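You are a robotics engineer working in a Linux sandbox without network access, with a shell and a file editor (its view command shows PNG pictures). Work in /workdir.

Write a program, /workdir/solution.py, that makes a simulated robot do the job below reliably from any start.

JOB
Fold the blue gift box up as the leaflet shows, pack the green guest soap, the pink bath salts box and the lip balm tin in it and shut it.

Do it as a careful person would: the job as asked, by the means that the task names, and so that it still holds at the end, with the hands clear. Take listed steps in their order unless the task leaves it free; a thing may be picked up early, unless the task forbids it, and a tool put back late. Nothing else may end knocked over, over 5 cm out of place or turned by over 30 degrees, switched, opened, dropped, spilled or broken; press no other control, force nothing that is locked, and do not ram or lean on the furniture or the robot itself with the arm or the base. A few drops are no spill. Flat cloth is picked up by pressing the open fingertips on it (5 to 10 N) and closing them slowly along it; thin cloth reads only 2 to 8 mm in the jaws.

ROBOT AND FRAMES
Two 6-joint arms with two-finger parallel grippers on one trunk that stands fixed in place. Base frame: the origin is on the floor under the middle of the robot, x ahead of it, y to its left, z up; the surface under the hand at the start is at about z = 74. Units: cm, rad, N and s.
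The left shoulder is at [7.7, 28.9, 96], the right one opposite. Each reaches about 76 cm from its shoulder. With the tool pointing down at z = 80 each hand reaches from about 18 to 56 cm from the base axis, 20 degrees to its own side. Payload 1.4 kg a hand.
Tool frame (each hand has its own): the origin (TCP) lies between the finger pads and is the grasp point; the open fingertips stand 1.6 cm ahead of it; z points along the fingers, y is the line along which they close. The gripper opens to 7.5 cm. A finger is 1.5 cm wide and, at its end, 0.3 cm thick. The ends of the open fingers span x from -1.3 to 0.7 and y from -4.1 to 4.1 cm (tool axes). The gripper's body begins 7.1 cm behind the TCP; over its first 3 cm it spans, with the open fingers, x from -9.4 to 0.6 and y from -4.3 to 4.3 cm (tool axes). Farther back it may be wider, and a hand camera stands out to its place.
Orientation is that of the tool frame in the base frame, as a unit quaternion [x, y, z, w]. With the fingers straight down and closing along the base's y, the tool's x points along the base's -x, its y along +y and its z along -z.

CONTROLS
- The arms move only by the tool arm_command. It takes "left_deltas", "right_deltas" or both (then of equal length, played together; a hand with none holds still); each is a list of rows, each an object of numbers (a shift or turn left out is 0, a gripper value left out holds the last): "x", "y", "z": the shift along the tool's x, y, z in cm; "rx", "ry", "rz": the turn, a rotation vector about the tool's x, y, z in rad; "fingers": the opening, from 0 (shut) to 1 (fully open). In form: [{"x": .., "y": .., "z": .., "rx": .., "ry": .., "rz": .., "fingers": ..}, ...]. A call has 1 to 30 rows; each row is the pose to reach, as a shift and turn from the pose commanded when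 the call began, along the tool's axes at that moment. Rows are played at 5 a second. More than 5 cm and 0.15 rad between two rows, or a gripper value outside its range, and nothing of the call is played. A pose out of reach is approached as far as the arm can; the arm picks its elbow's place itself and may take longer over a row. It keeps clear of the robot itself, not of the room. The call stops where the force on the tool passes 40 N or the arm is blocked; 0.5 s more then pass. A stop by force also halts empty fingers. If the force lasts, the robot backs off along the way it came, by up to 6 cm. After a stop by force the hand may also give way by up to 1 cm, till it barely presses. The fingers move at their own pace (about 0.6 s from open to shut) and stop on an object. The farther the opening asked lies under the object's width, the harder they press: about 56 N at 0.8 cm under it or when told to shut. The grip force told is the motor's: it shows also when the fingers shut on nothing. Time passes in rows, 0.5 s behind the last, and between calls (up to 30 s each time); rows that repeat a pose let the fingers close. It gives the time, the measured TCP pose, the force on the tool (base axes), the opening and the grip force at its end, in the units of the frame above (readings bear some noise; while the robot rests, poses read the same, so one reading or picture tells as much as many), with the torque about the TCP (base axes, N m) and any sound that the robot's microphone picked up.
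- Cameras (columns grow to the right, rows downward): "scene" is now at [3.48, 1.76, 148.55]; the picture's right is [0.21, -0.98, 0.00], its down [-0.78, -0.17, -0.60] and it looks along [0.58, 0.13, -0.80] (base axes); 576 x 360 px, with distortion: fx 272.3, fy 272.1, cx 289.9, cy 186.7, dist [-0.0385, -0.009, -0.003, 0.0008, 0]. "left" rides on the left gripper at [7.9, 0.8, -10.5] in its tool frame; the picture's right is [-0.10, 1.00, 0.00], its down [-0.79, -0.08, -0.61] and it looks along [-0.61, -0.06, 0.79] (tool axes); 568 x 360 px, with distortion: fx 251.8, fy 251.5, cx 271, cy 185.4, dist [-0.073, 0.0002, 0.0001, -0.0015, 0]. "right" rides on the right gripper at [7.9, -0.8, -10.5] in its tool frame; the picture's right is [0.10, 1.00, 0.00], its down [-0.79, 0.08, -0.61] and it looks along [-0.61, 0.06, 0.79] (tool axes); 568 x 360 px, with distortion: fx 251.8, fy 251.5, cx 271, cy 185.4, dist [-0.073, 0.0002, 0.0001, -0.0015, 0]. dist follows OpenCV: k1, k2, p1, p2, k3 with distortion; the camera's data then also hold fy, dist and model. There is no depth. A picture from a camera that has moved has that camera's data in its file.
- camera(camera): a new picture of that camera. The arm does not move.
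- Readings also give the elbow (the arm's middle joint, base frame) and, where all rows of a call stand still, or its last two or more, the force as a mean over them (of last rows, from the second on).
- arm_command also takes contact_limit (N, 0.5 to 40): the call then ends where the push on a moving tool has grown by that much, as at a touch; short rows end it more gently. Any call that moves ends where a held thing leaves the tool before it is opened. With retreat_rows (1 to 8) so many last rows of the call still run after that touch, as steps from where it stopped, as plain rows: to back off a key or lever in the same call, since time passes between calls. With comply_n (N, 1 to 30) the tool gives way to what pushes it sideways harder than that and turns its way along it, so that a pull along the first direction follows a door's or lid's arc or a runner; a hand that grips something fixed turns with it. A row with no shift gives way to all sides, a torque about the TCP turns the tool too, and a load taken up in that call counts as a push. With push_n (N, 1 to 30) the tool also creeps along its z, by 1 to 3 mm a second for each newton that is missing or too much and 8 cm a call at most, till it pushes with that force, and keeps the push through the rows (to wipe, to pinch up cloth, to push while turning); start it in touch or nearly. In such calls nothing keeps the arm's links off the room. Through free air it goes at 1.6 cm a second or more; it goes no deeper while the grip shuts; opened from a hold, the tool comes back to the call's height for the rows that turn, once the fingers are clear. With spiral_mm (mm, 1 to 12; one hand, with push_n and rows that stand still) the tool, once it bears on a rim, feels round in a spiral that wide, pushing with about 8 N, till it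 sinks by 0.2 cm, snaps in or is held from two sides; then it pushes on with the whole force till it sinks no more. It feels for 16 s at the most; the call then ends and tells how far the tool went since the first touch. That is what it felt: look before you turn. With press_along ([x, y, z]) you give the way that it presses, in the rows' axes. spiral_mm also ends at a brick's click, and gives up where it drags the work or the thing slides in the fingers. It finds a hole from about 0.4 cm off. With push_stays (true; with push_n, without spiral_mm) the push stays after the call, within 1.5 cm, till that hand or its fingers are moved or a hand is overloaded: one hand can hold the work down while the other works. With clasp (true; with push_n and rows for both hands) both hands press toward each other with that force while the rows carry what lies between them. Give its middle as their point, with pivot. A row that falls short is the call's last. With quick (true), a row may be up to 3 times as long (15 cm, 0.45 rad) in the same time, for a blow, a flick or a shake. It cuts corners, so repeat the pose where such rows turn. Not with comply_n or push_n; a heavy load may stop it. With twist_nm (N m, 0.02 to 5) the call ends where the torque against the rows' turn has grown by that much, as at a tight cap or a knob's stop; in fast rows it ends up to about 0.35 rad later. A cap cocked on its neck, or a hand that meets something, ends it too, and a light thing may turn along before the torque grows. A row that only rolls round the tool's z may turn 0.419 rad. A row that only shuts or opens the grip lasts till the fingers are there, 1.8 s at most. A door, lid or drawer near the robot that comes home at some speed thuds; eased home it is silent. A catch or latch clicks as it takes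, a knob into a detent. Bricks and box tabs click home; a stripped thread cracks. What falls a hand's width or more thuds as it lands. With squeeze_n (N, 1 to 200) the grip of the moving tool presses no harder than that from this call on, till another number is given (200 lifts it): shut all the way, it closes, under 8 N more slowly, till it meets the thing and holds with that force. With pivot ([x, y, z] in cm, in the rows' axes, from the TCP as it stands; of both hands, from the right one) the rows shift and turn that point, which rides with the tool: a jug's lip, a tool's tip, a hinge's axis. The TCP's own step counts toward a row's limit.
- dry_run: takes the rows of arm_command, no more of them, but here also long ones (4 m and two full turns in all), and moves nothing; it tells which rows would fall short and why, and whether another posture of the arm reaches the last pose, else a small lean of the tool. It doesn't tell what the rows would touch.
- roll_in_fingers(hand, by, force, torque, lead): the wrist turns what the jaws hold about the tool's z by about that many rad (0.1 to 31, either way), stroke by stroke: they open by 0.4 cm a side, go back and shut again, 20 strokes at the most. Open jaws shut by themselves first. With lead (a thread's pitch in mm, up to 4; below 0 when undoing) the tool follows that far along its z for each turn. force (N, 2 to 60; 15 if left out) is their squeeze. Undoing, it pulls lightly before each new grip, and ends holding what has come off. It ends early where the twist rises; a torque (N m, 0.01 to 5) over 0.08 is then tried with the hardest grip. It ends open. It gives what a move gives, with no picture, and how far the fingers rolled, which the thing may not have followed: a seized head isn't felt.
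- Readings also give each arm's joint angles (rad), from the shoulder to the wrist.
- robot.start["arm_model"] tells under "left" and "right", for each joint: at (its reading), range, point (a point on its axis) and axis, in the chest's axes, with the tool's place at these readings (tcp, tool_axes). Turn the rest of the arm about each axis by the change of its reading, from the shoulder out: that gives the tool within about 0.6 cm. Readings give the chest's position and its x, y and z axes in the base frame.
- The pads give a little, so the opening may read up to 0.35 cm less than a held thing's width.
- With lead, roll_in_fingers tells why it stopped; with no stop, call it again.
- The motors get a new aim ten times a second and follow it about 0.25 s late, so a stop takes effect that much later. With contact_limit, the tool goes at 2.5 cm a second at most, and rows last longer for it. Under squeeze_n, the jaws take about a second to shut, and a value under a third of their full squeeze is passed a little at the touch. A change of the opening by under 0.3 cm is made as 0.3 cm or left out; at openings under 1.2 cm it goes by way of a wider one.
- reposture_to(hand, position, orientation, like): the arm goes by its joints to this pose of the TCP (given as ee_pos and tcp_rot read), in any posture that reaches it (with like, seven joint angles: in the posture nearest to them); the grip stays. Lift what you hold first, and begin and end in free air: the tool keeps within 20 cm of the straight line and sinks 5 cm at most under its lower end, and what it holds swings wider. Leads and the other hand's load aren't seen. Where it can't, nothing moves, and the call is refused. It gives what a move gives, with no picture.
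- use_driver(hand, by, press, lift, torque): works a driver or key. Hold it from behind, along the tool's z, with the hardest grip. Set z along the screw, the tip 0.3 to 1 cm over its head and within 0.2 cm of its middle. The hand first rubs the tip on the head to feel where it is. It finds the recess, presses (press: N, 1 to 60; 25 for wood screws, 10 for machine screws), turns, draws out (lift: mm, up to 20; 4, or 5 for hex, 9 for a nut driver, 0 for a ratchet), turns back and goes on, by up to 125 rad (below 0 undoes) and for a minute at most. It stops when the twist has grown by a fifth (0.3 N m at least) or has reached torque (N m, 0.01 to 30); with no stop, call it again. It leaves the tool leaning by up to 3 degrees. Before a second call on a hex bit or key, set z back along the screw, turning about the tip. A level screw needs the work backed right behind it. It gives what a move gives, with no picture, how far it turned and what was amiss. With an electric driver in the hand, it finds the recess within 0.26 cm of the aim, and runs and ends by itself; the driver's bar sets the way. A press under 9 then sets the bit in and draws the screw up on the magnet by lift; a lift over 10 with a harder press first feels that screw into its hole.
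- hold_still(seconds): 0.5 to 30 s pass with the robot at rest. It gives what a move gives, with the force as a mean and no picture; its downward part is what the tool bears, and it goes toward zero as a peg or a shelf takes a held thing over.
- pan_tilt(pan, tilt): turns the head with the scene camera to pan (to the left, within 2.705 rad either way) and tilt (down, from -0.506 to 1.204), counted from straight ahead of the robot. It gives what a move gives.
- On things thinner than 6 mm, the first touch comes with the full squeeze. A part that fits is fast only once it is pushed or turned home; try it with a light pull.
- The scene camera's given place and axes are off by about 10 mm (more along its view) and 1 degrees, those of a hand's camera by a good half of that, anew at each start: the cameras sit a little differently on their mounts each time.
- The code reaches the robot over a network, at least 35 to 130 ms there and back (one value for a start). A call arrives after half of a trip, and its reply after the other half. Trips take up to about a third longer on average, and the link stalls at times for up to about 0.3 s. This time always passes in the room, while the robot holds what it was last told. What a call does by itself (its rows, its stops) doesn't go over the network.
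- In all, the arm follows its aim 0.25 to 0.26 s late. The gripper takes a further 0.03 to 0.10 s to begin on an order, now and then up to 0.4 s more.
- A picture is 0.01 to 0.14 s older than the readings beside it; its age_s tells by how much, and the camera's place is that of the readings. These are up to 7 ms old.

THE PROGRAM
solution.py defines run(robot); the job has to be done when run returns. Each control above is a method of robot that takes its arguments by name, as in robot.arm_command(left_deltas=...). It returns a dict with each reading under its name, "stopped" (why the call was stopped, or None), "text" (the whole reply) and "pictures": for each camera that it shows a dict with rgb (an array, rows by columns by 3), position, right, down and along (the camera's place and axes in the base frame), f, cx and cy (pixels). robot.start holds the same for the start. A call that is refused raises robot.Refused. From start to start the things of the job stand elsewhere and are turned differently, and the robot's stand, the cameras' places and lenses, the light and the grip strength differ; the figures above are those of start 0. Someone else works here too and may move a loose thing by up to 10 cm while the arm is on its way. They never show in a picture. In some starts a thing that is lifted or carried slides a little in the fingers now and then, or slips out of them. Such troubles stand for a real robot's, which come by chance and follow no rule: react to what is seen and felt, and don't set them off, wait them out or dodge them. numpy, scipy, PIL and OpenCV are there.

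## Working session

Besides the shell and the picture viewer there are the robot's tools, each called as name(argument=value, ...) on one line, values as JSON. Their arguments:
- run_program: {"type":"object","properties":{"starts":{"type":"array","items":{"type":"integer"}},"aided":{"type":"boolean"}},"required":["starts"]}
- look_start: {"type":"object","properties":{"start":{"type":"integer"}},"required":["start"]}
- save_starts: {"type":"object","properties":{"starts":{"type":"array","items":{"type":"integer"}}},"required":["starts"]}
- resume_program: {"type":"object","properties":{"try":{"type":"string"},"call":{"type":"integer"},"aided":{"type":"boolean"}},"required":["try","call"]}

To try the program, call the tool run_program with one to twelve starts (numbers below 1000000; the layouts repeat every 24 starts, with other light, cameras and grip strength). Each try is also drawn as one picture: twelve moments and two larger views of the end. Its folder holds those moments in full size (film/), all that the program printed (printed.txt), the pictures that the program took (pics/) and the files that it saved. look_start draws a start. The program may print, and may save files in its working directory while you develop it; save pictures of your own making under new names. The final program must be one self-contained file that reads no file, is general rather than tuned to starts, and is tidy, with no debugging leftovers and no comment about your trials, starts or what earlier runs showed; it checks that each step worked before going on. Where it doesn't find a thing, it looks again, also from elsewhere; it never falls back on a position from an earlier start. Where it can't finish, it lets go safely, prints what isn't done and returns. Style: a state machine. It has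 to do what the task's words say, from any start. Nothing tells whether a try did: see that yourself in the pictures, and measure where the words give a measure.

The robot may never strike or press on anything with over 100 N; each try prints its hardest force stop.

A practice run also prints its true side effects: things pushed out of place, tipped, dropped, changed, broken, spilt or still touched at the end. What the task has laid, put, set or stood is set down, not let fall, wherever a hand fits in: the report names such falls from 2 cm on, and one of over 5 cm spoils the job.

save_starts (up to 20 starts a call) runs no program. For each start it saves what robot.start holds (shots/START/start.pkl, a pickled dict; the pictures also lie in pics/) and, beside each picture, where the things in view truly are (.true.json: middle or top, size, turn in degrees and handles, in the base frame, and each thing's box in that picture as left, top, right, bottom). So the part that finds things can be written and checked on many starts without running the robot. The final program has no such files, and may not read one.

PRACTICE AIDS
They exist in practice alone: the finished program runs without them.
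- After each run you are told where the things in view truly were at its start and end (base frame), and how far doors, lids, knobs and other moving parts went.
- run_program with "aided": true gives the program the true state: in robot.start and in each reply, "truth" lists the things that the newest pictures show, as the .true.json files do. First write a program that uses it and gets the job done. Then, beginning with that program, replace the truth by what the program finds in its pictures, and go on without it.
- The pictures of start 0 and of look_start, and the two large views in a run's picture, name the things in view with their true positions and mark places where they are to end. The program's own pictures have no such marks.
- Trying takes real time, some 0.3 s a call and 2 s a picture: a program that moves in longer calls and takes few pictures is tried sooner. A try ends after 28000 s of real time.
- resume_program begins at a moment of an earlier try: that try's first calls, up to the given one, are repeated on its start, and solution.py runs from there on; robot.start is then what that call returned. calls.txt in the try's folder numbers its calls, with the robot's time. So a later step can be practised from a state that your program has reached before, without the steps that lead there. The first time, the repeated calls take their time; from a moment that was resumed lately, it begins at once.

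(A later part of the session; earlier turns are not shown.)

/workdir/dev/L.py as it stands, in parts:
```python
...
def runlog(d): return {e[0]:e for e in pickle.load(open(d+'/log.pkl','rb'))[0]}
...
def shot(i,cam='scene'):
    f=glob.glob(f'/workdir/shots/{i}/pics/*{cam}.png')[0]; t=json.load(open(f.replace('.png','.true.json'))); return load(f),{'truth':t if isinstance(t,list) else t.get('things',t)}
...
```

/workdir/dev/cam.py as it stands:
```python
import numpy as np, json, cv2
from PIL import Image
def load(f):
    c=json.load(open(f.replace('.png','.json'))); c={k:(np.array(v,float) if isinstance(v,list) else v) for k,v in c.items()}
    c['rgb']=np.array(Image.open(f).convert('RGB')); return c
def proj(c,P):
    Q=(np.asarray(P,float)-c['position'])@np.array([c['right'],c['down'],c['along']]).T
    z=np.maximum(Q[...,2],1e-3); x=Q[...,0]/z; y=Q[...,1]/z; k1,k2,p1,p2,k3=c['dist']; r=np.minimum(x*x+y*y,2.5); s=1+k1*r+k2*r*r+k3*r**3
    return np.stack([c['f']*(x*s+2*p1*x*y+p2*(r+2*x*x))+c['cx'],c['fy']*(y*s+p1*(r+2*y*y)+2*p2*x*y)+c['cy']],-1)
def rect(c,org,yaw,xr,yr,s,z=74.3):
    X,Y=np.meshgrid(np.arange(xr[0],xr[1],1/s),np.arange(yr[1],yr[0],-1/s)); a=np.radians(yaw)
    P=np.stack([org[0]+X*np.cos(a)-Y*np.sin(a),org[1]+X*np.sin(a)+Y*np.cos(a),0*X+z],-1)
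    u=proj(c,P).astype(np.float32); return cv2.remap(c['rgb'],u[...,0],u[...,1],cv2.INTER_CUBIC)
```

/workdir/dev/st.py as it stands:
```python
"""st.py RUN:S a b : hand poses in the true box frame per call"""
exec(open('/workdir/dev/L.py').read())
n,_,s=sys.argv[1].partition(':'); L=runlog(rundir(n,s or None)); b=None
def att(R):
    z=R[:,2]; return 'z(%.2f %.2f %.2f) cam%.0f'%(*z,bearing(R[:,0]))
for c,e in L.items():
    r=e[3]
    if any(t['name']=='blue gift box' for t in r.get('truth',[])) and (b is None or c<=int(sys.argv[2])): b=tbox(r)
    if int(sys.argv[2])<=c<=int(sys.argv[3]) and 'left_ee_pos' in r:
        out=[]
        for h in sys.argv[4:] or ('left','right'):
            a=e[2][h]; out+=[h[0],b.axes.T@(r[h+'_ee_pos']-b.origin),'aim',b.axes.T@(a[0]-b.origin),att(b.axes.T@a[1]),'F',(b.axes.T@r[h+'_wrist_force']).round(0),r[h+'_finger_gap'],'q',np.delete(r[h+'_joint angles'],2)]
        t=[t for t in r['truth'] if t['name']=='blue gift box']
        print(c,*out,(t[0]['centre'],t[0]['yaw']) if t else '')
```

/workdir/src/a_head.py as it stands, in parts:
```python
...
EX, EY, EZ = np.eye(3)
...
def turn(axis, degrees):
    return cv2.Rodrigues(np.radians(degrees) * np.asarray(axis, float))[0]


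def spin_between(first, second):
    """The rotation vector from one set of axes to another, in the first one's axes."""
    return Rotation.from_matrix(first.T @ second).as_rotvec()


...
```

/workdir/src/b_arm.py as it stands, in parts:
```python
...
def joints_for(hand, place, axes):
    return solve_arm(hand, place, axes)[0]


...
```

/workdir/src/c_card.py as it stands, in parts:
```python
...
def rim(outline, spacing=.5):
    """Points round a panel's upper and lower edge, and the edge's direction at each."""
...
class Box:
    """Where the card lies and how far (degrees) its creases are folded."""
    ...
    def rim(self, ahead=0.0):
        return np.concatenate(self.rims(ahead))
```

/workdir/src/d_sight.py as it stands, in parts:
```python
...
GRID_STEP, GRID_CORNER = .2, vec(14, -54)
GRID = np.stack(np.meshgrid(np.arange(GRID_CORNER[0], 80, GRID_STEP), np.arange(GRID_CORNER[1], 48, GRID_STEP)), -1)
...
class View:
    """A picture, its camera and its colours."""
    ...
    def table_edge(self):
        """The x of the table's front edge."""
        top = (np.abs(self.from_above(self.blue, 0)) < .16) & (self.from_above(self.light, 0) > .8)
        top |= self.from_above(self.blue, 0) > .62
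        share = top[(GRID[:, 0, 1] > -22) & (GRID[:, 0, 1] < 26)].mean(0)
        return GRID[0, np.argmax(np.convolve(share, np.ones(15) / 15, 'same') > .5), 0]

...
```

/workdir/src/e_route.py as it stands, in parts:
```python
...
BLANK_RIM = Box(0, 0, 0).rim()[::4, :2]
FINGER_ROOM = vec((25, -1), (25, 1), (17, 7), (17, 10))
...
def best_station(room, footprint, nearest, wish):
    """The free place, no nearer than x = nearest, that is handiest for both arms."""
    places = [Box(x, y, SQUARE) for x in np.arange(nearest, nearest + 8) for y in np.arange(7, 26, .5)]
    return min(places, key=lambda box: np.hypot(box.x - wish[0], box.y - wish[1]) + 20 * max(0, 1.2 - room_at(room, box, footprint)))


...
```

```bash
cd /workdir && python3 dev/st.py 71:28 197 205 right | cut -c1-200; python3 dev/st.py 71:28 98 106 | cut -c1-330; grep -v "seen\|slide" runs/071_start36/notes.txt | cut -c1-150 | tail -42
```

```text
198 r [13.03  8.34 13.7 ] aim [13.1   9.26 12.59] z(-0.25 0.34 -0.91) cam-95 F [ 3. -3. -1.] 7.48 q [0.67 0.86 1.04 0.83 1.55 0.74] ([38.1, 19.0, 74.1], -91.0)
199 r [12.74  8.52  5.03] aim [13.1   9.26  3.99] z(-0.25 0.34 -0.91) cam-95 F [ 0. -0.  1.] 7.48 q [0.67 0.96 1.2  0.56 1.55 0.74] ([38.1, 19.0, 74.1], -91.0)
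200 r [13.42  7.83  2.68] aim [14.04  8.12  0.84] z(-0.21 0.30 -0.93) cam-94 F [0. 0. 4.] 7.48 q [0.67 1.   1.22 0.55 1.55 0.74] ([38.1, 19.0, 74.1], -91.0)
201 r [8.22 8.16 4.39] aim [8.55 8.78 3.28] z(-0.35 0.34 -0.87) cam-95 F [-2.  2. -1.] 7.48 q [0.71 1.03 1.13 0.48 1.49 0.79] ([38.1, 19.0, 74.1], -91.0)
202 r [4.11 8.41 5.03] aim [4.4  8.76 3.57] z(-0.36 0.34 -0.87) cam-95 F [ 2. -3.  1.] 7.48 q [0.77 1.18 0.83 0.62 1.52 0.84] ([38.1, 19.0, 74.1], -91.0)
203 r [0.57 7.48 4.94] aim [0.78 8.02 3.47] z(-0.36 0.34 -0.87) cam-95 F [-3.  3. -1.] 7.48 q [0.82 1.36 0.45 0.81 1.55 0.89] ([38.1, 19.0, 74.1], -91.0)
204 r [-1.08  5.58  4.92] aim [-0.68  6.16  3.26] z(-0.36 0.34 -0.87) cam-95 F [-3.  3. -2.] 7.48 q [0.87 1.37 0.44 0.82 1.56 0.92] ([38.1, 19.0, 74.1], -91.0)
205 r [-1.04  4.47  3.86] aim [-1.3   5.31  3.16] z(-0.36 0.33 -0.87) cam-95 F [ 4. -3.  0.] 7.48 q [0.88 1.37 0.47 0.82 1.57 0.93] ([38.1, 19.0, 74.1], -91.0)
98 l [-22.09   1.2   14.69] aim [-22.38   1.78  14.62] z(0.25 0.26 -0.93) cam-86 F [ 0. -1. -2.] 0.0 q [-0.43  0.33  1.81  0.89  1.28 -0.37] r [5.2  3.18 3.23] aim [4.95 3.89 2.81] z(-0.57 -0.00 -0.82) cam-90 F [1. 0. 0.] 0.0 q [0.72 1.13 1.09 0.52 1.08 0.83] ([36.4, 18.9, 74.2], -89.0)
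99 l [-22.1    1.21  14.69] aim [-22.38   1.78  14.62] z(0.25 0.26 -0.93) cam-86 F [-0. -1.  1.] 0.0 q [-0.43  0.33  1.81  0.89  1.28 -0.37] r [5.69 2.99 1.6 ] aim [13.01 -0.76 -8.98] z(-0.24 -0.10 -0.97) cam-91 F [ 0. -1. 21.] 0.0 q [0.72 1.16 1.09 0.53 1.09 0.81] ([36.4, 19.0, 74.1], -89.0)
102 l [ -4.61 -13.58  14.86] aim [ -4.09 -13.29  14.75] z(0.34 0.24 -0.91) cam175 F [-2.  1.  0.] 0.0 q [ 0.47 -0.62  2.63  0.78  1.43 -1.12] r [5.69 2.98 1.6 ] aim [13.01 -0.76 -8.98] z(-0.24 -0.10 -0.97) cam-91 F [ 1. -1. 22.] 0.0 q [0.72 1.16 1.09 0.53 1.09 0.81] ([36.4, 19.0, 74.1], -89.0)
103 l [ -4.45 -13.41   4.59] aim [ -4.09 -13.29   4.77] z(0.34 0.24 -0.91) cam175 F [1. 1. 1.] 0.0 q [ 0.47 -0.26  2.94  0.1   1.43 -1.12] r [5.69 2.98 1.6 ] aim [13.01 -0.76 -8.98] z(-0.24 -0.10 -0.97) cam-91 F [ 0. -2. 21.] 0.0 q [0.72 1.16 1.09 0.53 1.09 0.81] ([36.4, 19.0, 74.1], -89.0)
104 l [ -4.49 -13.57   4.16] aim [ -4.1  -10.99   2.07] z(0.34 0.24 -0.91) cam175 F [-1.  1. -1.] 0.0 q [ 0.48 -0.23  2.95  0.07  1.43 -1.11] r [5.69 2.98 1.6 ] aim [13.01 -0.76 -8.98] z(-0.24 -0.10 -0.97) cam-91 F [ 1. -1. 22.] 0.0 q [0.72 1.16 1.09 0.53 1.09 0.81] ([36.4, 19.0, 74.1], -89.0)
105 l [-6.15 -8.71  1.76] aim [-4.48 -1.19  3.61] z(0.32 0.26 -0.91) cam175 F [-1. -7.  3.] 0.0 q [ 0.25  0.25  2.57  0.28  1.34 -1.31] r [5.94 4.22 1.51] aim [13.01 -0.76 -8.98] z(-0.24 -0.10 -0.97) cam-91 F [ 2.  1. 20.] 0.0 q [0.71 1.16 1.08 0.5  1.12 0.82] ([39.0, 19.2, 74.1], -101.0)
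106 l [-6.22 -8.56  1.78] aim [-4.48 -1.19  3.61] z(0.32 0.26 -0.91) cam175 F [-1. -7.  2.] 0.0 q [ 0.25  0.25  2.57  0.27  1.35 -1.31] r [5.96 4.28 1.48] aim [13.01 -0.76 -8.98] z(-0.24 -0.10 -0.97) cam-91 F [ 1.  0. 20.] 0.0 q [0.7  1.16 1.08 0.5  1.12 0.82] ([39.1, 19.2, 74.1], -101.0)
## front crease call 67
71 holding right [-2.68 -8.62 -0.28]  
75 pinched 0.2 Lbe=91 
76 tipped front=44 Rout=2 (35.5, 17.8, -92.0, 44)
## front wall call 82
85 holding right [-4.65  2.56 -0.58] front=19 (37.1, 17.9, -93.0, 0)
87 fold front 20  
90   !! left hand out of reach, approached as fa row 2 (row 2: the arm would meet the robot's body; short by 0.8 cm and 0.0 rad)
92 swept 356.54 3.34 front=5 (39.5, 17.9, -103.0, 0)
96 fold front 20  
96 FAILED front wall: the front has not stayed up
109 recovered err(-0.2 0.2 1.3) front:16  
## front crease2 call 109
113 holding right [-2.51 -8.6  -0.34] front=8 (39.5, 17.9, -103.0, 7)
117 pinched 0.2 front=5 (39.5, 17.9, -103.0, 5)
118 tipped front=49 Lout=2 (37.5, 18.4, -103.0, 49)
120   !! right hand out of reach, approached as f row 7 (row 7: the arm would meet the other arm; short by 2.3 cm and 0.0 rad)
## front wall2 call 124
127 holding right [-4.98  2.28 -0.52] Rout=0 front=21 (39.4, 18.6, -104.0, 0)
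129 fold front 20  
134 swept 147.72 4.5 front=144 Lfe=-22 Rfe=-22 Lout=0 (39.8, 18.7, -106.0, 0)
138 fold front 92  
## draw in call 138
## left front ear call 138
141 ear pinched 0.2 Lfe=33 front=84 
143 ear held 0.2 Lfe=142 
149 fold left front ear 84  
## left inner wall call 149
154 edge 0 -0.16 [-0.41 -0.11] Lfe=84 
155 carried 0.21 60.27 Lin=17 Ltop=43 
161 swept 168.62 3.9 Lin=12 Ltop=157 Lfe=103 
165 fold left inner wall 60  
## right back ear call 165
170 holding left [-5.15  1.69 -0.16] Lfe=84 
178 edge 2 -0.24 [-13.16   0.74]  
178 FAILED right back ear: the finger missed the card's edge
191 recovered err(-0.3 0.3 1.3) right back ear:0  
## right back ear2 call 191
194 holding left [-5.22  1.7  -0.15] Lbe=86 
203 edge 3 -0.28 [-13.26   0.51]  
203 FAILED right back ear2: the finger missed the card's edge
204 end  
```

View /workdir/runs/071_start28/film.png

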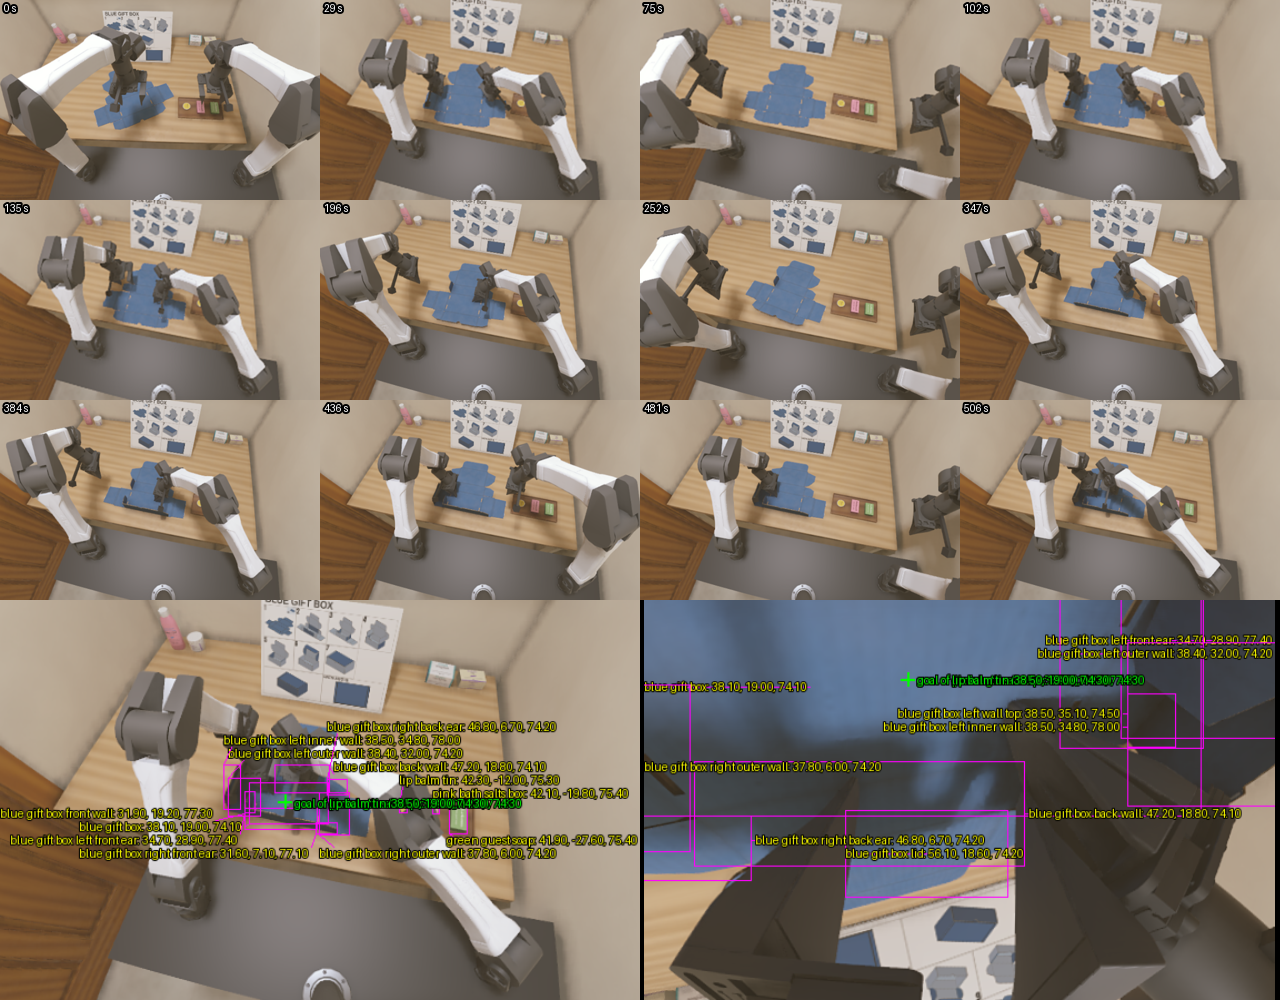

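```bash
cd /workdir && cat > dev/stations.py <<'EOF'
exec(open('/workdir/dev/L.py').read())
def true_room(r,edge):
    t=[t for t in r['truth'] if 'tray' in t['name']]
    if not t: return None
    t=t[0]; p=(GRID-t['centre'][:2])@turn(EZ,t['yaw'])[:2,:2]; taken=(np.all(np.abs(p)<np.array(t['size'][:2])/2,-1)|(GRID[...,0]>edge+51)).astype(np.uint8)
    return GRID_STEP*(cv2.distanceTransform(1-taken,cv2.DIST_L2,5)-cv2.distanceTransform(taken,cv2.DIST_L2,5)),t
if __name__=='__main__':
  for i in range(24):
    p,r=shot(i); v=View(p); edge=v.table_edge(); o=true_room(r,edge)
    if o is None: print(i,edge,'no tray'); continue
    room,t=o; out=[]
    for yaws in ((-90,),(-102,-96,-90,-84,-78),(-114,-108,-102,-96,-90,-84,-78,-72,-66)):
        best=[]
        for yaw in yaws:
            SQUARE=yaw; b=best_station(room,np.vstack([BLANK_RIM,FINGER_ROOM]),np.clip(edge+11.5,36,46),(37,10)); best.append((np.hypot(b.x-37,b.y-10)+abs(yaw+90)/10,b.x,b.y,yaw))
        out.append('(%.0f %.1f %d)'%min(best)[1:])
    SQUARE=-90; rimf=Box(0,0,0,{'front':90,'left front ear':90,'right front ear':90,'left wall top':90,'right wall top':90,'left back ear':90,'right back ear':90}).rim()[::4,:2]
    b=best_station(room,np.vstack([rimf,[(19,-2),(19,2)]]),np.clip(edge+8,38,46),(38,10))
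    print(i,'edge %.0f'%edge,t['centre'][:2],t['yaw'],*out,'later',(b.x.round(0),b.y))
  print(t['size'])
EOF
python3 dev/stations.py; python3 dev/st.py 71:26 46 48 right | cut -c1-200;  python3 dev/st.py 71:41 153 156 left | cut -c1-200; python3 dev/st.py 71:41 222 227 | cut -c1-300; python3 dev/st.py 71:47 149 152 left | cut -c1-200
```

```text
0 edge 22 [51.5, -28.1] -119.0 (37 10.0 -90) (37 10.0 -90) (37 10.0 -90) later (np.float64(38.0), np.float64(10.0))
1 edge 24 [41.3, -22.8] 37.0 (36 16.5 -90) (36 14.0 -102) (36 11.5 -114) later (np.float64(38.0), np.float64(11.0))
2 edge 30 [43.2, -14.9] 137.0 (42 22.5 -90) (42 19.0 -102) (42 17.0 -114) later (np.float64(38.0), np.float64(13.5))
3 edge 20 [34.9, -25.5] 62.0 (37 10.0 -90) (37 10.0 -90) (37 10.0 -90) later (np.float64(38.0), np.float64(10.0))
4 edge 22 [42.1, -19.8] 178.0 (37 19.0 -90) (36 17.5 -96) (36 13.5 -108) later (np.float64(38.0), np.float64(13.0))
5 edge 28 [45.1, -21.6] -88.0 (40 11.0 -90) (40 11.0 -90) (40 11.0 -90) later (np.float64(38.0), np.float64(10.0))
6 edge 27 [56.5, -28.1] -19.0 (39 10.0 -90) (39 10.0 -90) (39 10.0 -90) later (np.float64(38.0), np.float64(10.0))
7 edge 28 [49.7, -20.1] 123.0 (40 10.0 -90) (40 10.0 -90) (40 10.0 -90) later (np.float64(38.0), np.float64(10.0))
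8 29.399999999999945 no tray
9 edge 24 [45.7, -21.2] 126.0 (37 10.0 -90) (37 10.0 -90) (37 10.0 -90) later (np.float64(38.0), np.float64(10.0))
10 edge 21 [40.9, -29.7] 33.0 (37 10.0 -90) (37 10.0 -90) (37 10.0 -90) later (np.float64(38.0), np.float64(10.0))
11 edge 24 [48.8, -26.9] -4.0 (37 10.0 -90) (37 10.0 -90) (37 10.0 -90) later (np.float64(38.0), np.float64(10.0))
12 edge 20 [39.9, -15.6] 122.0 (36 17.0 -90) (36 15.0 -102) (36 15.0 -102) later (np.float64(38.0), np.float64(12.5))
13 24.599999999999962 no tray
14 edge 30 [57.8, -21.7] -35.0 (41 10.0 -90) (41 10.0 -90) (41 10.0 -90) later (np.float64(38.0), np.float64(10.0))
15 edge 28 [49.0, -22.6] 4.0 (40 14.0 -90) (40 11.0 -102) (40 11.0 -102) later (np.float64(38.0), np.float64(10.0))
16 edge 24 [42.4, -19.4] -144.0 (36 18.5 -90) (36 16.5 -102) (36 15.0 -108) later (np.float64(40.0), np.float64(13.5))
17 edge 35 [64.9, -20.4] -111.0 (46 10.0 -90) (46 10.0 -90) (46 10.0 -90) later (np.float64(43.0), np.float64(10.0))
18 edge 29 [43.7, -27.9] 48.0 (40 11.5 -90) (40 11.5 -90) (40 11.5 -90) later (np.float64(38.0), np.float64(10.0))
19 edge 34 [61.2, -14.5] -2.0 (46 16.5 -90) (46 16.5 -90) (46 16.5 -90) later (np.float64(42.0), np.float64(13.5))
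20 edge 27 [42.7, -31.3] 10.0 (39 10.0 -90) (39 10.0 -90) (39 10.0 -90) later (np.float64(38.0), np.float64(10.0))
21 edge 24 [51.3, -30.3] 159.0 (37 10.0 -90) (37 10.0 -90) (37 10.0 -90) later (np.float64(38.0), np.float64(10.0))
22 edge 28 [46.5, -19.5] -71.0 (39 12.0 -90) (39 10.5 -96) (39 10.5 -96) later (np.float64(38.0), np.float64(10.0))
23 edge 28 [57.1, -22.5] 75.0 (39 10.0 -90) (39 10.0 -90) (39 10.0 -90) later (np.float64(38.0), np.float64(10.0))
[13.0, 25.0, 1.1]
46 r [ 5.93  2.28 12.27] aim [ 5.23  3.03 12.51] z(-0.42 0.17 -0.89) cam-94 F [ 2. -2. -1.] 0.0 q [0.79 1.16 0.56 1.04 1.39 0.85] ([39.6, 21.0, 74.2], -90.0)
47 r [5.63 2.3  3.14] aim [5.23 3.03 3.01] z(-0.42 0.17 -0.89) cam-94 F [ 1. -1.  1.] 0.0 q [0.79 1.2  0.84 0.7  1.39 0.85] ([39.6, 21.0, 74.2], -90.0)
48 r [5.54 2.36 1.95] aim [13.4  -2.17 -8.45] z(-0.09 0.01 -1.00) cam-92 F [ 0.  1. -1.] 0.0 q [0.79 1.23 0.85 0.66 1.38 0.85] ([39.6, 21.1, 74.2], -90.0)
154 l [-5.45  2.16  1.62] aim [-9.7  -1.83 -3.77] z(0.22 -0.01 -0.98) cam-89 F [ 1.  1. 22.] 0.0 q [0.18 0.74 1.82 0.38 1.14 0.2 ] ([40.4, 10.0, 74.1], -89.0)
155 l [-5.45  2.16  1.62] aim [-9.7  -1.83 -3.77] z(0.22 -0.01 -0.98) cam-89 F [ 1.  1. 23.] 0.0 q [0.18 0.74 1.82 0.38 1.14 0.2 ] ([40.4, 10.0, 74.1], -89.0)
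156 l [-4.86  2.27  2.36] aim [-9.7  -1.83 -3.77] z(0.22 -0.01 -0.98) cam-89 F [0. 0. 0.] 0.0 q [0.18 0.74 1.81 0.38 1.1  0.21] ([40.3, 10.0, 74.2], -90.0)
222 l [-9.45  6.54  8.11] aim [-9.75  6.65  8.61] z(0.00 -0.07 -1.00) cam-90 F [1. 0. 0.] 4.01 q [0.21 0.93 1.11 1.15 1.55 0.18] r [ 3.6  -2.52  1.86] aim [10.14 -7.16 -4.77] z(0.03 0.10 -0.99) cam-90 F [-1.  0. 20.] 0.0 q [0.8  0.87 1.5  0.44 1.61 0.8 ] ([40.5, 10.3, 74.1], -89.0)
223 l [-9.45  6.8   4.73] aim [-9.75  6.65  5.11] z(0.00 -0.07 -1.00) cam-90 F [1. 1. 1.] 4.01 q [0.21 0.99 1.15 1.06 1.55 0.18] r [ 3.6  -2.52  1.86] aim [10.14 -7.16 -4.77] z(0.03 0.10 -0.99) cam-90 F [-0. -0. 21.] 0.0 q [0.8  0.87 1.5  0.44 1.61 0.8 ] ([40.5, 10.3, 74.1], -89.0)
224 l [-9.32  6.76  4.68] aim [-9.75  6.65  5.11] z(0.00 -0.07 -1.00) cam-90 F [ 0.  0. -0.] 0.22 q [0.21 0.99 1.15 1.06 1.54 0.2 ] r [ 3.6  -2.52  1.86] aim [10.14 -7.16 -4.77] z(0.03 0.10 -0.99) cam-90 F [-1.  1. 20.] 0.0 q [0.8  0.87 1.5  0.44 1.61 0.8 ] ([40.5, 10.3, 74.1], -89.0)
225 l [-9.09  2.7   3.95] aim [-9.72  1.9   3.55] z(-0.00 0.82 -0.57) cam-90 F [-0.  1.  3.] 0.22 q [ 0.38  0.5   2.61 -0.93  1.86  0.18] r [ 3.59 -2.51  1.86] aim [10.14 -7.16 -4.77] z(0.03 0.10 -0.99) cam-90 F [-1. -1. 22.] 0.0 q [0.8  0.87 1.5  0.44 1.61 0.8 ] ([40.5, 10.3, 74.1], -89.0)
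226 l [-9.09  3.05  4.25] aim [-9.73  2.2   3.86] z(-0.00 0.77 -0.64) cam-90 F [0. 1. 0.] 0.22 q [ 0.37  0.45  2.54 -0.73  1.84  0.21] r [ 3.59 -2.51  1.86] aim [10.14 -7.16 -4.77] z(0.03 0.10 -0.99) cam-90 F [ 0.  0. 21.] 0.0 q [0.8  0.87 1.5  0.44 1.61 0.8 ] ([40.5, 10.3, 74.1], -89.0)
227 l [-9.11  3.19  4.59] aim [-14.11  -7.65  -2.66] z(-0.13 0.46 -0.88) cam-100 F [-1. -0.  1.] 0.22 q [ 0.36  0.44  2.54 -0.74  1.84  0.2 ] r [ 2.95 -2.12  2.61] aim [10.14 -7.16 -4.77] z(0.03 0.10 -0.99) cam-90 F [ 0. -1.  0.] 0.0 q [0.8  0.86 1.5  0.42 1.6  0.8 ] ([40.6, 10.3, 74.4], -89.0)
150 l [-5.41  1.95  1.51] aim [-9.18 -1.63 -3.66] z(0.22 -0.01 -0.98) cam-90 F [-1.  0. 22.] 0.0 q [0.2  0.73 1.84 0.39 1.16 0.22] ([39.3, 9.7, 74.1], -90.0)
151 l [-5.4   1.95  1.51] aim [-9.18 -1.63 -3.66] z(0.22 -0.01 -0.98) cam-90 F [ 0.  0. 24.] 0.0 q [0.2  0.73 1.84 0.39 1.16 0.23] ([39.3, 9.7, 74.1], -90.0)
152 l [-4.95  1.96  2.13] aim [-9.18 -1.63 -3.66] z(0.22 -0.01 -0.98) cam-90 F [ 0. -0. -1.] 0.0 q [0.2  0.73 1.83 0.41 1.13 0.23] ([38.9, 9.6, 74.2], -91.0)
```

```bash
cd /workdir && python3 dev/st.py 71:41 152 156 right | cut -c1-200; python3 dev/st.py 71:47 148 152 right | cut -c1-200; grep -n "" runs/071_start47/calls.txt | sed -n 149,153p | cut -c1-250; cat > /tmp/a.py <<'EOF'
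exec(open('/workdir/dev/L.py').read())
rows=[]
for d in sorted(glob.glob('/workdir/runs/0[5-9]*')):
    try: L=runlog(d)
    except Exception as e: continue
    for c,e in L.items():
        r=e[3]
        if e[1]!='arm_command' or not e[2]: continue
        for h in ('left','right'):
            p=np.array(r[h+'_ee_pos']); R=Rotation.from_quat(r[h+'_tcp_rot']).as_matrix(); a=e[2][h]
            dq=joints_for(h,a[0],a[1])-joints_for(h,p,R); blk=bool(r['stopped'] and 'blocked' in r['stopped'] and h in r['stopped'])
            rows.append((blk,np.linalg.norm(a[0]-p),np.degrees(np.linalg.norm(spin_between(R,a[1]))),np.abs(dq).max(),dq.round(2),d[14:],c,h,r['stopped'][:60] if blk else ''))
for x in rows:
    if x[0]: print('B %.1f %.0f %.2f'%x[1:4],*x[4:])
for k in (1,2,3):
    seen=set()
    for x in sorted([x for x in rows if not x[0]],key=lambda x:-x[k]):
        if (x[5],x[7]) in seen: continue
        seen.add((x[5],x[7])); print(k,'%.1f %.0f %.2f'%x[1:4],*x[4:])
        if len(seen)>4: break
EOF
python3 /tmp/a.py
```

```text
152 r [22.04  1.58 14.97] aim [22.22  0.82 14.62] z(-0.25 0.26 -0.93) cam-94 F [-1.  2. -0.] 0.0 q [0.36 0.38 1.75 0.64 1.42 0.39] ([40.4, 10.0, 74.1], -89.0)
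154 r [12.19 -5.94 10.71] aim [12.89 -6.34 10.56] z(0.22 0.25 -0.94) cam-150 F [1. 0. 0.] 5.52 q [0.81 0.49 1.74 0.86 1.92 1.8 ] ([40.4, 10.0, 74.1], -89.0)
155 r [12.21 -5.98  4.63] aim [12.89 -6.34  4.56] z(0.22 0.25 -0.94) cam-150 F [-0.  0.  1.] 5.52 q [0.81 0.61 1.82 0.66 1.92 1.8 ] ([40.4, 10.0, 74.1], -89.0)
156 r [12.29 -4.76  4.77] aim [12.35 -4.76  4.75] z(0.22 0.25 -0.94) cam-150 F [-1.  1.  0.] 0.19 q [0.79 0.62 1.8  0.66 1.93 1.8 ] ([40.3, 10.0, 74.2], -90.0)
148 r [22.01  1.32 15.13] aim [22.79  0.95 14.62] z(-0.25 0.26 -0.93) cam-94 F [-1.  1. -0.] 0.0 q [0.35 0.32 1.84 0.62 1.4  0.42] ([39.3, 9.7, 74.1], -90.0)
150 r [12.5  -5.99 10.77] aim [13.44 -6.24 10.56] z(0.22 0.25 -0.94) cam-150 F [-2.  1.  0.] 5.46 q [0.81 0.45 1.79 0.86 1.88 1.85] ([39.3, 9.7, 74.1], -90.0)
151 r [12.5  -6.12  4.58] aim [13.44 -6.24  4.56] z(0.22 0.25 -0.94) cam-150 F [-1.  0.  0.] 5.46 q [0.81 0.56 1.89 0.64 1.88 1.85] ([39.3, 9.7, 74.1], -90.0)
152 r [12.64 -4.78  4.72] aim [12.9  -4.66  4.75] z(0.22 0.25 -0.94) cam-150 F [-1.  0.  1.] 0.21 q [0.79 0.58 1.86 0.65 1.89 1.83] ([38.9, 9.6, 74.2], -91.0)
149:149 341.8 s camera
150:150 345.0 s arm_command
151:151 346.4 s arm_command
152:152 347.7 s arm_command
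153:153 348.5 s arm_command
B 16.7 25 0.26 [-0.01  0.16  0.12  0.09  0.26 -0.05] 067_start2 81 right stopped in row 17 (right hand): the arm was blocked (hand on
B 13.8 20 0.14 [-0.    0.14  0.09  0.11  0.13 -0.03] 071_start26 48 right stopped in row 13 (right hand): the arm was blocked (hand on
B 13.4 19 0.16 [-0.    0.16  0.06  0.09  0.12 -0.02] 071_start26 64 right stopped in row 13 (right hand): the arm was blocked (hand on
B 13.4 19 0.15 [-0.    0.15  0.08  0.08  0.12 -0.03] 071_start26 80 right stopped in row 13 (right hand): the arm was blocked (hand on
B 12.0 22 0.20 [-0.02  0.09  0.08  0.2   0.02 -0.03] 071_start38 261 right stopped in row 7 (right hand): the arm was blocked; the comm
B 14.0 28 0.35 [ 0.    0.08  0.06  0.35  0.03 -0.01] 071_start41 227 left stopped in row 13 (left hand): the arm was blocked; the comm
B 11.1 23 0.27 [ 0.01  0.07  0.05  0.27  0.06 -0.03] 071_start41 251 left stopped in row 12 (left hand): the arm was blocked; the comm
1 47.4 4 0.06 [ 0.01 -0.01  0.    0.06  0.01  0.03] 064_start0 376 left 
1 35.5 2 0.06 [-0.01 -0.    0.    0.03  0.   -0.06] 064_start0 381 right 
1 16.2 26 0.26 [-0.    0.16  0.07  0.16  0.26 -0.1 ] 067_start1 110 right 
1 14.8 24 0.16 [-0.04  0.15  0.09  0.16 -0.05  0.02] 071_start43 65 right 
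1 14.5 24 0.24 [-0.01  0.13  0.1   0.13  0.24 -0.12] 062_start0 94 right 
2 18.0 57 0.69 [0.04 0.16 0.09 0.69 0.2  0.03] 064_start0 402 left 
2 13.8 30 0.24 [-0.    0.12  0.07  0.24 -0.08 -0.15] 067_start1 273 right 
2 13.5 29 0.32 [ 0.01  0.08  0.06  0.32 -0.02 -0.13] 071_start43 222 left 
2 13.5 29 0.32 [ 0.01  0.08  0.06  0.32  0.05 -0.12] 067_start1 216 left 
2 12.5 26 0.31 [ 0.    0.07  0.05  0.31 -0.05 -0.03] 071_start38 220 left 
3 15.3 54 0.72 [0.04 0.18 0.   0.72 0.19 0.02] 064_start0 379 left 
3 12.2 25 0.33 [ 0.    0.06  0.05  0.33  0.01 -0.  ] 071_start47 240 left 
3 13.5 29 0.32 [ 0.01  0.08  0.06  0.32 -0.02 -0.13] 071_start43 222 left 
3 13.3 29 0.32 [ 0.01  0.08  0.06  0.32  0.04 -0.12] 067_start1 235 left 
3 12.3 26 0.32 [-0.04  0.08  0.04  0.32  0.   -0.05] 071_start39 259 left 
```

```bash
cd /workdir && cat > /tmp/a.py <<'EOF'
exec(open('/workdir/dev/L.py').read())
rows=[]
for d in sorted(glob.glob('/workdir/runs/071*')+glob.glob('/workdir/runs/067*')):
    L=runlog(d); prev=None
    for c,e in L.items():
        r=e[3]
        if 'left_ee_pos' not in r: continue
        if e[1]=='arm_command' and prev:
          for h in ('left','right'):
            p=np.array(r[h+'_ee_pos']); a=e[2][h]; p0=np.array(prev[3][h+'_ee_pos']); a0=prev[2][h]
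            blk=bool(r['stopped'] and 'blocked' in r['stopped'] and h in r['stopped'])
            if np.linalg.norm(a[0]-p)>10.5 and np.linalg.norm(a0[0]-p0)<5:
                rows.append((np.linalg.norm(a[0]-p),'B' if blk else '-',d[14:],c,h[0],(a[0]-p).round(1),'moved',(p-p0).round(2),'t %.1f'%(r['time_s']-prev[3]['time_s']),np.round(r[h+'_wrist_force']),r[h+'_finger_gap'],np.delete(r[h+'_joint angles'],2)[2]))
        prev=e
for x in sorted(rows,key=lambda x:-x[0])[:42]: print('%.1f'%x[0],*x[1:])
EOF
python3 /tmp/a.py; python3 - <<'EOF'
import pickle,glob
L=pickle.load(open('/workdir/runs/071_start41/log.pkl','rb'))[0]
for e in L:
    if e[0] in (156,227): print({k:v for k,v in e[3].items() if k!='truth'})
EOF
```

```text
16.7 B 067_start2 81 r [ -4.7  -9.9 -12.6] moved [-0.58 -0.04 -1.5 ] t 4.5 [1. 2. 1.] 0.0 1.028
16.1 - 067_start1 103 r [ -6.   -9.3 -11.7] moved [-0.54 -0.45 -2.03] t 3.8 [-0.  1. 24.] 0.0 1.1
14.8 - 071_start43 60 r [ -5.2 -10.1  -9.5] moved [-0.52 -0.32 -1.68] t 3.4 [-0.  1. 23.] 0.0 1.216
14.6 - 071_start43 74 r [ -4.6  -8.7 -10.9] moved [-0.37 -0.28 -1.94] t 3.3 [-1.  1. 20.] 0.0 0.822
14.6 - 071_start43 39 r [ -4.9  -9.1 -10.3] moved [-0.38 -0.4  -1.97] t 3.4 [ 1.  0. 21.] 0.0 0.843
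14.5 - 071_start43 96 r [-4.7 -9.4 -9.9] moved [-0.52 -0.53 -2.03] t 3.4 [ 0.  0. 22.] 0.0 1.086
14.3 - 067_start1 68 r [-5.5 -8.8 -9.9] moved [-0.56 -0.23 -1.71] t 3.4 [-0.  1. 22.] 0.0 1.148
14.0 B 071_start41 227 l [-10.9   4.8  -7.2] moved [0.14 0.02 0.34] t 3.7 [-0.  1.  1.] 0.22 2.545
13.9 - 071_start43 239 r [-5.8 -9.6 -8.3] moved [-0.5  -0.21 -0.72] t 3.4 [-0. -0. 17.] 0.87 1.47
13.9 - 067_start1 89 r [-5.3 -9.7 -8.4] moved [-0.69 -0.31 -1.7 ] t 3.6 [-2.  0. 25.] 0.0 1.473
13.9 - 071_start47 89 r [-5.2 -8.3 -9.9] moved [-0.59 -0.43 -2.02] t 3.4 [-0. -1. 22.] 0.0 1.4
13.8 B 071_start26 48 r [ -4.5  -7.9 -10.4] moved [ 0.06  0.09 -1.19] t 3.7 [ 1. -0. -1.] 0.0 0.852
13.7 - 071_start36 113 r [-4.6 -8.5 -9.7] moved [-0.59 -0.4  -1.77] t 3.5 [ 0.  0. 24.] 0.0 1.087
13.7 - 071_start36 85 r [ -4.7  -8.  -10. ] moved [-0.37 -0.63 -2.03] t 3.4 [-1. -0. 20.] 0.0 1.229
13.7 - 071_start41 81 r [ -5.4  -7.3 -10.3] moved [-0.36 -0.32 -1.99] t 3.4 [-0.  0. 23.] 0.0 1.049
13.6 - 071_start36 127 r [-5.1 -7.8 -9.9] moved [-0.87 -1.12 -2.81] t 3.5 [-1. -1. 20.] 0.0 1.3
13.5 - 071_start36 50 r [-4.9 -8.4 -9.4] moved [-0.34 -0.65 -2.11] t 3.6 [-1. -1. 22.] 0.0 1.234
13.5 - 067_start1 216 l [-11.    3.3  -7.1] moved [-0.53  0.1  -0.67] t 3.2 [-2. -0. 18.] 0.21 2.618
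13.4 B 071_start26 80 r [ -4.3  -7.2 -10.5] moved [ 0.03  0.5  -0.57] t 3.7 [ 2.  1. -1.] 0.0 0.857
13.4 - 071_start28 99 r [ -3.6  -7.4 -10.6] moved [-0.18 -0.5  -1.63] t 3.4 [-1. -0. 21.] 0.0 1.091
13.4 B 071_start26 64 r [ -4.1  -7.3 -10.4] moved [-0.04  0.27 -0.69] t 3.7 [1. 2. 1.] 0.0 0.874
13.4 - 071_start36 71 r [-4.6 -8.8 -8.9] moved [-0.52 -0.63 -1.7 ] t 3.4 [-0.  1. 24.] 0.0 1.333
13.2 - 071_start38 85 r [-4.1 -7.8 -9.8] moved [-0.4  -0.59 -1.83] t 3.3 [ 1. -1. 24.] 0.0 1.351
13.2 - 071_start41 67 r [-6.6 -8.4 -7.7] moved [-0.67 -0.32 -1.71] t 3.3 [-1.  0. 25.] 0.0 1.573
13.1 - 071_start28 141 r [ -4.3  -7.  -10.3] moved [-0.61 -1.14 -2.79] t 3.4 [-1. -2. 19.] 0.0 1.187
13.1 - 071_start28 163 r [ -3.9  -7.6 -10. ] moved [-0.47 -0.88 -2.58] t 3.4 [-1.  0. 20.] 0.0 1.038
13.1 - 067_start2 46 r [-4.  -7.7 -9.7] moved [-0.55 -0.65 -2.02] t 3.6 [ 0. -0. 23.] 0.0 1.077
13.1 - 071_start28 64 r [-3.7 -7.9 -9.7] moved [-0.42 -0.67 -1.62] t 3.4 [ 0. -1. 22.] 0.0 1.096
13.0 - 067_start1 253 r [-6.5 -8.6 -7.3] moved [-0.7  -0.17 -0.85] t 3.3 [ 2.  3. 17.] 0.86 1.567
12.9 - 071_start28 127 r [-4.  -7.9 -9.4] moved [-0.49 -0.34 -1.71] t 3.4 [-1. -1. 24.] 0.0 0.997
12.9 - 071_start41 46 r [-5.5 -7.2 -9.1] moved [-0.42 -0.46 -1.67] t 3.2 [ 2.  2. 22.] 0.0 1.14
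12.8 - 067_start2 67 r [-4.5 -8.  -8.8] moved [-0.43 -0.74 -1.77] t 3.3 [-1. -1. 25.] 0.0 1.276
12.7 - 071_start28 85 r [-4.  -8.4 -8.7] moved [-0.38 -0.61 -1.54] t 3.3 [ 0. -0. 25.] 0.0 1.3
12.6 - 071_start43 178 r [-3.9 -8.7 -8.3] moved [-0.37 -0.23 -1.65] t 3.0 [ 0.  0. 20.] 0.0 1.162
12.4 - 071_start39 127 r [-4.7 -6.  -9.7] moved [-0.36 -0.49 -1.6 ] t 3.3 [-2. -1. 23.] 0.0 1.185
12.2 - 071_start47 54 r [-5.  -7.6 -8.1] moved [-0.38 -0.47 -1.76] t 3.3 [ 1.  2. 22.] 0.0 1.45
12.2 - 071_start47 75 r [-5.1 -8.8 -6.7] moved [-0.73 -0.35 -1.66] t 3.2 [-1. -0. 26.] 0.0 1.738
12.2 - 071_start41 103 r [-5.1 -7.2 -8.3] moved [-0.42 -0.45 -1.86] t 3.2 [ 0.  0. 23.] 0.0 1.37
12.2 - 067_start17 57 r [-5.  -7.7 -8. ] moved [-0.48 -0.35 -1.74] t 3.2 [ 1.  0. 22.] 0.0 1.47
12.1 - 071_start39 241 l [-9.5  4.  -6.3] moved [-1.18  0.26 -0.83] t 3.2 [-4.  1. 20.] 0.23 2.688
12.1 - 067_start1 194 r [-4.8 -7.9 -7.8] moved [-0.6  -0.27 -1.75] t 3.0 [-1. -0. 19.] 0.0 1.29
12.0 - 071_start47 223 l [-9.5  4.3 -6. ] moved [-0.86  0.53 -0.83] t 3.3 [-5. -1. 21.] 0.21 2.602
{'stopped': 'stopped in row 3 (left hand): the force on the tool passed its limit at 40 N (the readings are from after the stop); the commanded pose is now the measured one', 'time_s': 353.2, 'left_ee_pos': [42.58, 14.9, 76.36], 'left_tcp_rot': [0.008, 0.968, -0.246, 0.054], 'left_wrist_force': [0.3, -0.2, 0.0], 'left_ft_torque': [-0.07, 0.0, -0.01], 'left_finger_gap': 0.0, 'left_gripper_force': 0.0, 'left_joint angles': [0.18, 0.737, 0.0, 1.813, 0.384, 1.101, 0.211], 'left_elbow': [25.4, 26.5, 115.6], 'right_ee_pos': [35.86, -2.37, 78.77], 'right_tcp_rot': [0.48, 0.859, -0.018, 0.18], 'right_wrist_force': [0.7, 1.1, 0.1], 'right_ft_torque': [0.11, 0.03, 0.0], 'right_finger_gap': 0.19, 'right_gripper_force': 56.2, 'right_joint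 angles': [0.791, 0.621, 0.0, 1.796, 0.661, 1.929, 1.798], 'right_elbow': [18.2, -17.59, 117.51], "right joints allow a turn about the tool's z of": [0.175, -4.014], 'chest position': [-0.0, -0.0, 96.0], 'chest axes': [[1.0, 0.0, 0.0], [0.0, 1.0, 0.0], [0.0, 0.0, 1.0]], 'head pan, tilt': [0.202, 1.098], 'stops so far': '1, the hardest at 40 N', 'stopped in row 3 (left hand)': 'the force on the tool passed its limit at 40 N (the readings are from after the stop); the commanded pose is now the measured one'}
{'stopped': 'stopped in row 13 (left hand): the arm was blocked; the commanded pose is now the measured one', 'time_s': 520.1, 'left_ee_pos': [43.53, 19.46, 78.59], 'left_tcp_rot': [0.014, 0.895, -0.005, 0.446], 'left_wrist_force': [-0.3, 0.6, 0.6], 'left_ft_torque': [-0.18, 0.09, 0.02], 'left_finger_gap': 0.22, 'left_gripper_force': 56.2, 'left_joint angles': [0.365, 0.436, 0.0, 2.545, -0.737, 1.84, 0.202], 'left_elbow': [18.31, 25.29, 119.9], 'right_ee_pos': [38.43, 7.31, 76.61], 'right_tcp_rot': [0.001, 0.983, 0.12, 0.138], 'right_wrist_force': [-0.7, -0.3, 0.4], 'right_ft_torque': [0.07, -0.01, -0.04], 'right_finger_gap': 0.0, 'right_gripper_force': 42.7, 'right_joint angles': [0.803, 0.859, 0.0, 1.496, 0.421, 1.602, 0.798], 'right_elbow': [21.3, -14.22, 113.2], "left joints allow a turn about the tool's z of": [2.269, -1.92], 'chest position': [-0.0, -0.0, 96.0], 'chest axes': [[1.0, 0.0, 0.0], [0.0, 1.0, 0.0], [0.0, 0.0, 1.0]], 'head pan, tilt': [0.202, 1.098], 'stops so far': '2, the hardest at 40 N', 'stopped in row 13 (left hand)': 'the arm was blocked; the commanded pose is now the measured one'}
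```

```bash
cd /workdir && sed -n '/## right side/,$p' runs/071_start38/notes.txt | cut -c1-200 | grep -v seen; sed -n '/## right side/,$p' runs/071_start43/notes.txt | cut -c1-190 | grep -v "seen\|gifts"
```

```text
## right side call 202
205 hook pinched 0.2 Rin=1 Rtop=97 
206 outer up Rin=-2 Rtop=79 Rout=41 
213 swept 86.33 4.77 Rtop=84 Rout=90 Rfe=92 Rin=1 Rwing=-3 
214 creased Rout=51 Rfe=84 
217 wall [ 9.92 -0.27  5.1 ] Rtop=93 Rout=90 Rfe=92 
218 press 23 [10.04 -0.33  4.41] 5.5  
219 press 12 [10.74  0.05  3.83] 5.0 Lbe=88 Rin=24 Rout=88 Rfe=89 Rwing=8 (38.8, 10.5, -89.0, 0)
220   STOP stopped in row 4 (right hand): the held thing left the tool; the commanded pose is now the measured one
222 press 0 [10.47  0.24  2.88] 3.95 Lbe=81 Rin=42 Rout=90 Rtop=99 Rbe=90 front=86 (39.4, 10.5, -81.0, 0)
223   STOP stopped in row 3 (right hand): the held thing left the tool; the commanded pose is now the measured one
225 press 0 [10.32  0.02  1.73] 2.9 Rin=59 
226 pinch 0.93 [10.16 -0.12  1.77] Lbe=85 Rin=110 Rtop=71 (39.2, 10.9, -84.0, 0)
227   !! heard click, click
## clamp the side call 230
239 clamped 0.88 Rwing=10 
## left side call 241
244 hook pinched 0.2  
245 outer up Lin=0 Ltop=81 Lout=38 
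252 swept 82.03 3.85 Ltop=84 Lout=90 Rtop=85 Lfe=90 Lbe=91 Lin=4 
253 creased Lout=50 Lfe=85 
256 wall [10.17 -1.68  4.05] Ltop=95 Lout=90 Lfe=90 Lbe=97 
257 press 23 [10.22 -1.68  3.6 ] 5.45  
258 press 12 [10.14 -1.71  2.82] 4.92 Lin=25 Ltop=100 Lbe=94 
259 press 0 [10.2  -1.81  1.77] 3.88 Lin=49 
260   STOP stopped in row 3 (left hand): the held thing left the tool; the commanded pose is now the measured one
261   STOP stopped in row 7 (right hand): the arm was blocked; the commanded pose is now the measured one
261 FAILED left side: stopped in row 7 (right hand): the arm was blocked; the commanded pose is now the measured one
274 recovered err(1.6 -0.6 -0.5) left outer wall:88  
## clamp the side2 call 274
278 clamped 0.88  (36.3, 10.3, -79.0, 0)
## left side2 call 280
283 hook pinched 0.0  
283 FAILED left side2: the fingers do not hold the inner wall
296 recovered err(1.6 -0.6 -1.0) left outer wall:88  
## clamp the side3 call 296
300 clamped 0.88 Rin=93 Rtop=87 (35.7, 8.7, -82.0, 0)
## left side3 call 302
305 hook pinched 0.0  
305 FAILED left side3: the fingers do not hold the inner wall
306 end  
## right side call 203
206 hook pinched 0.22 Rin=2 
207 outer up Rin=-1 Rtop=80 Rout=38 
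214 swept 87.96 5.02 Rtop=84 Rout=90 Rin=2 Rfe=92 Rwing=-3 
215 creased Rout=51 Rfe=83 
218 wall [ 9.79 -0.41  5.25] Rtop=86 Rout=91 Rfe=97 
219 press 23 [ 9.85 -0.42  4.44] 5.52 Rfe=94 
220 press 12 [10.63 -0.06  3.83] 4.96 Rtop=93 Rin=24 Rout=88 Rfe=89 
221 press 0 [11.26  1.18  3.26] 3.92 Lbe=85 Rtop=96 Rin=59 Rbe=89 (41.7, 16.1, -81.0, 0)
222   STOP stopped in row 2 (right hand): the held thing left the tool; the commanded pose is now the measured one
224 press 0 [10.07  0.95  1.77] 2.91 Rout=90 Rtop=100 
225 pinch 0.98 [9.97 0.33 1.87] Rin=109 Rtop=71 (41.0, 16.4, -83.0, 0)
226   !! heard click, click
## clamp the side call 229
238 clamped 0.87  
## left side call 240
243 hook pinched 0.22  
244 outer up Lin=-2 Ltop=81 Lout=39 
251 swept 84.17 4.22 Ltop=85 Lout=90 Lfe=90 Lin=2 
252 creased Lout=50 Lfe=85 
255 wall [10.08 -1.84  4.05] Ltop=96 Rtop=86 Lout=90 Lfe=90 Lbe=97 
256 press 23 [10.14 -1.76  3.6 ] 5.52  
257 press 12 [10.13 -1.82  3.05] 4.9 Lin=22 Ltop=99 Lbe=94 
258 press 0 [10.2  -1.86  2.04] 3.84 Lin=47 
259 press 0 [10.12 -1.81  0.86] 3.05 Lin=59 
260 pinch 0.84 [10.44 -1.72  0.89] Lin=107 Ltop=73 Lbe=90 
261   !! heard click, click
## place the box call 264
## pick a gift call 273
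277 closer soap err(-0.6 -1.1 -1)  
280 gripped 4.48 30  
## put the gift in call 281
285 down [-5.19  0.15  2.75]  
291 put soap [-5.6   0.52] soap(-5.4 0.9 1.3 y0 t0)  
## pick a gift2 call 291
295 closer salts err(-0.7 -1.2 -1)  
298 gripped 0.0 30  
298 FAILED pick a gift2: the fingers do not hold the salts
305   !! left hand out of reach, approached as fa row 2 (row 2: joint 4 at its end (1 is at the shoulder); short by 0.5 cm and 0.0 rad)
311 recovered err(0.2 -0.3 -1.3)   
## pick a gift3 call 311
315 closer salts err(-0.5 -1.0 -1)  
318 gripped 3.95 30  
## put the gift in2 call 319
323 down [-0.09 -0.04  2.15]  
329 put salts [-0.49  0.65] soap(-5.8 0.9 1.3 y0 t0) salts(-0.2 0.7 1.3 y0 t0)  
## pick a gift4 call 329
333 closer tin err(-1.0 -1.1 2)  
336 gripped 4.23 30  
## put the gift in3 call 337
341 down [ 5.1  -0.12  2.61]  
347 put tin [5.27 0.29] soap(-5.8 0.9 1.3 y0 t0) salts(-0.3 0.8 1.3 y0 t0) tin(5.4 0.8 1.2 y-9 t0)  
## right wing call 347
350 clamped 0.25 front=91 back=89 (40.2, 11.6, -87.0, 0)
355 wing pinched 0.22 Rwing=0 
357 twisted Rwing=109 
362 squeezed 0.64 Rwing=172 
## left wing call 368
371 clamped 0.25  
376 wing pinched 0.22  
378 twisted Lwing=111 tuck=-6 
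383 squeezed 0.67 Lwing=172 tuck=0 
## tuck flap call 384
387 tuck pinched 0.22 tuck=4 Lwing=90 
389 tuck bent tuck=105 lid=-23 back=84 
## lower the lid call 397
400 lid down lid=38 (39.5, 11.4, -87.0, 0)
## shut the lid call 403
406 stop [ 0.2   6.74 -0.1 ] Rin=93 
409 shut 35 76 [ 0.24 -0.2 ] [ 0.32  1.63 13.73] tuck=80 lid=34 
410 shut 44 84 [ 0.39 -0.22] [ 0.42  0.66 12.2 ] tuck=87 lid=44 
411 shut 49 95 [0.46 0.15] [ 0.5  -0.06 11.48] tuck=92 lid=53 
412 shut 52 106 [0.36 0.3 ] [ 0.58 -0.59 10.94] tuck=105 lid=57 (40.0, 11.5, -85.0, 0)
413 shut 53 114 [0.31 0.18] [ 0.63 -0.57 10.95] tuck=116 
414 shut 55 117 [0.22 0.28] [ 0.61 -0.49 10.7 ] tuck=122 lid=61 
415 shut 61 117 [-0.61  0.  ] [ 0.82 -0.42 10.25] tuck=129 
416 shut 67 116 [-0.68 -0.28] [ 0.86 -0.39  9.83]  
417 shut 72 112 [-0.62 -0.5 ] [ 0.85 -0.4   9.43] tuck=124 lid=64 
418 over [ 0.73 -1.35  7.99] tuck=100 lid=77 
420 pressed [ 0.81 -2.92  6.1 ] tuck=88 lid=91 
## inspect call 425
430 lid 90 94  
```

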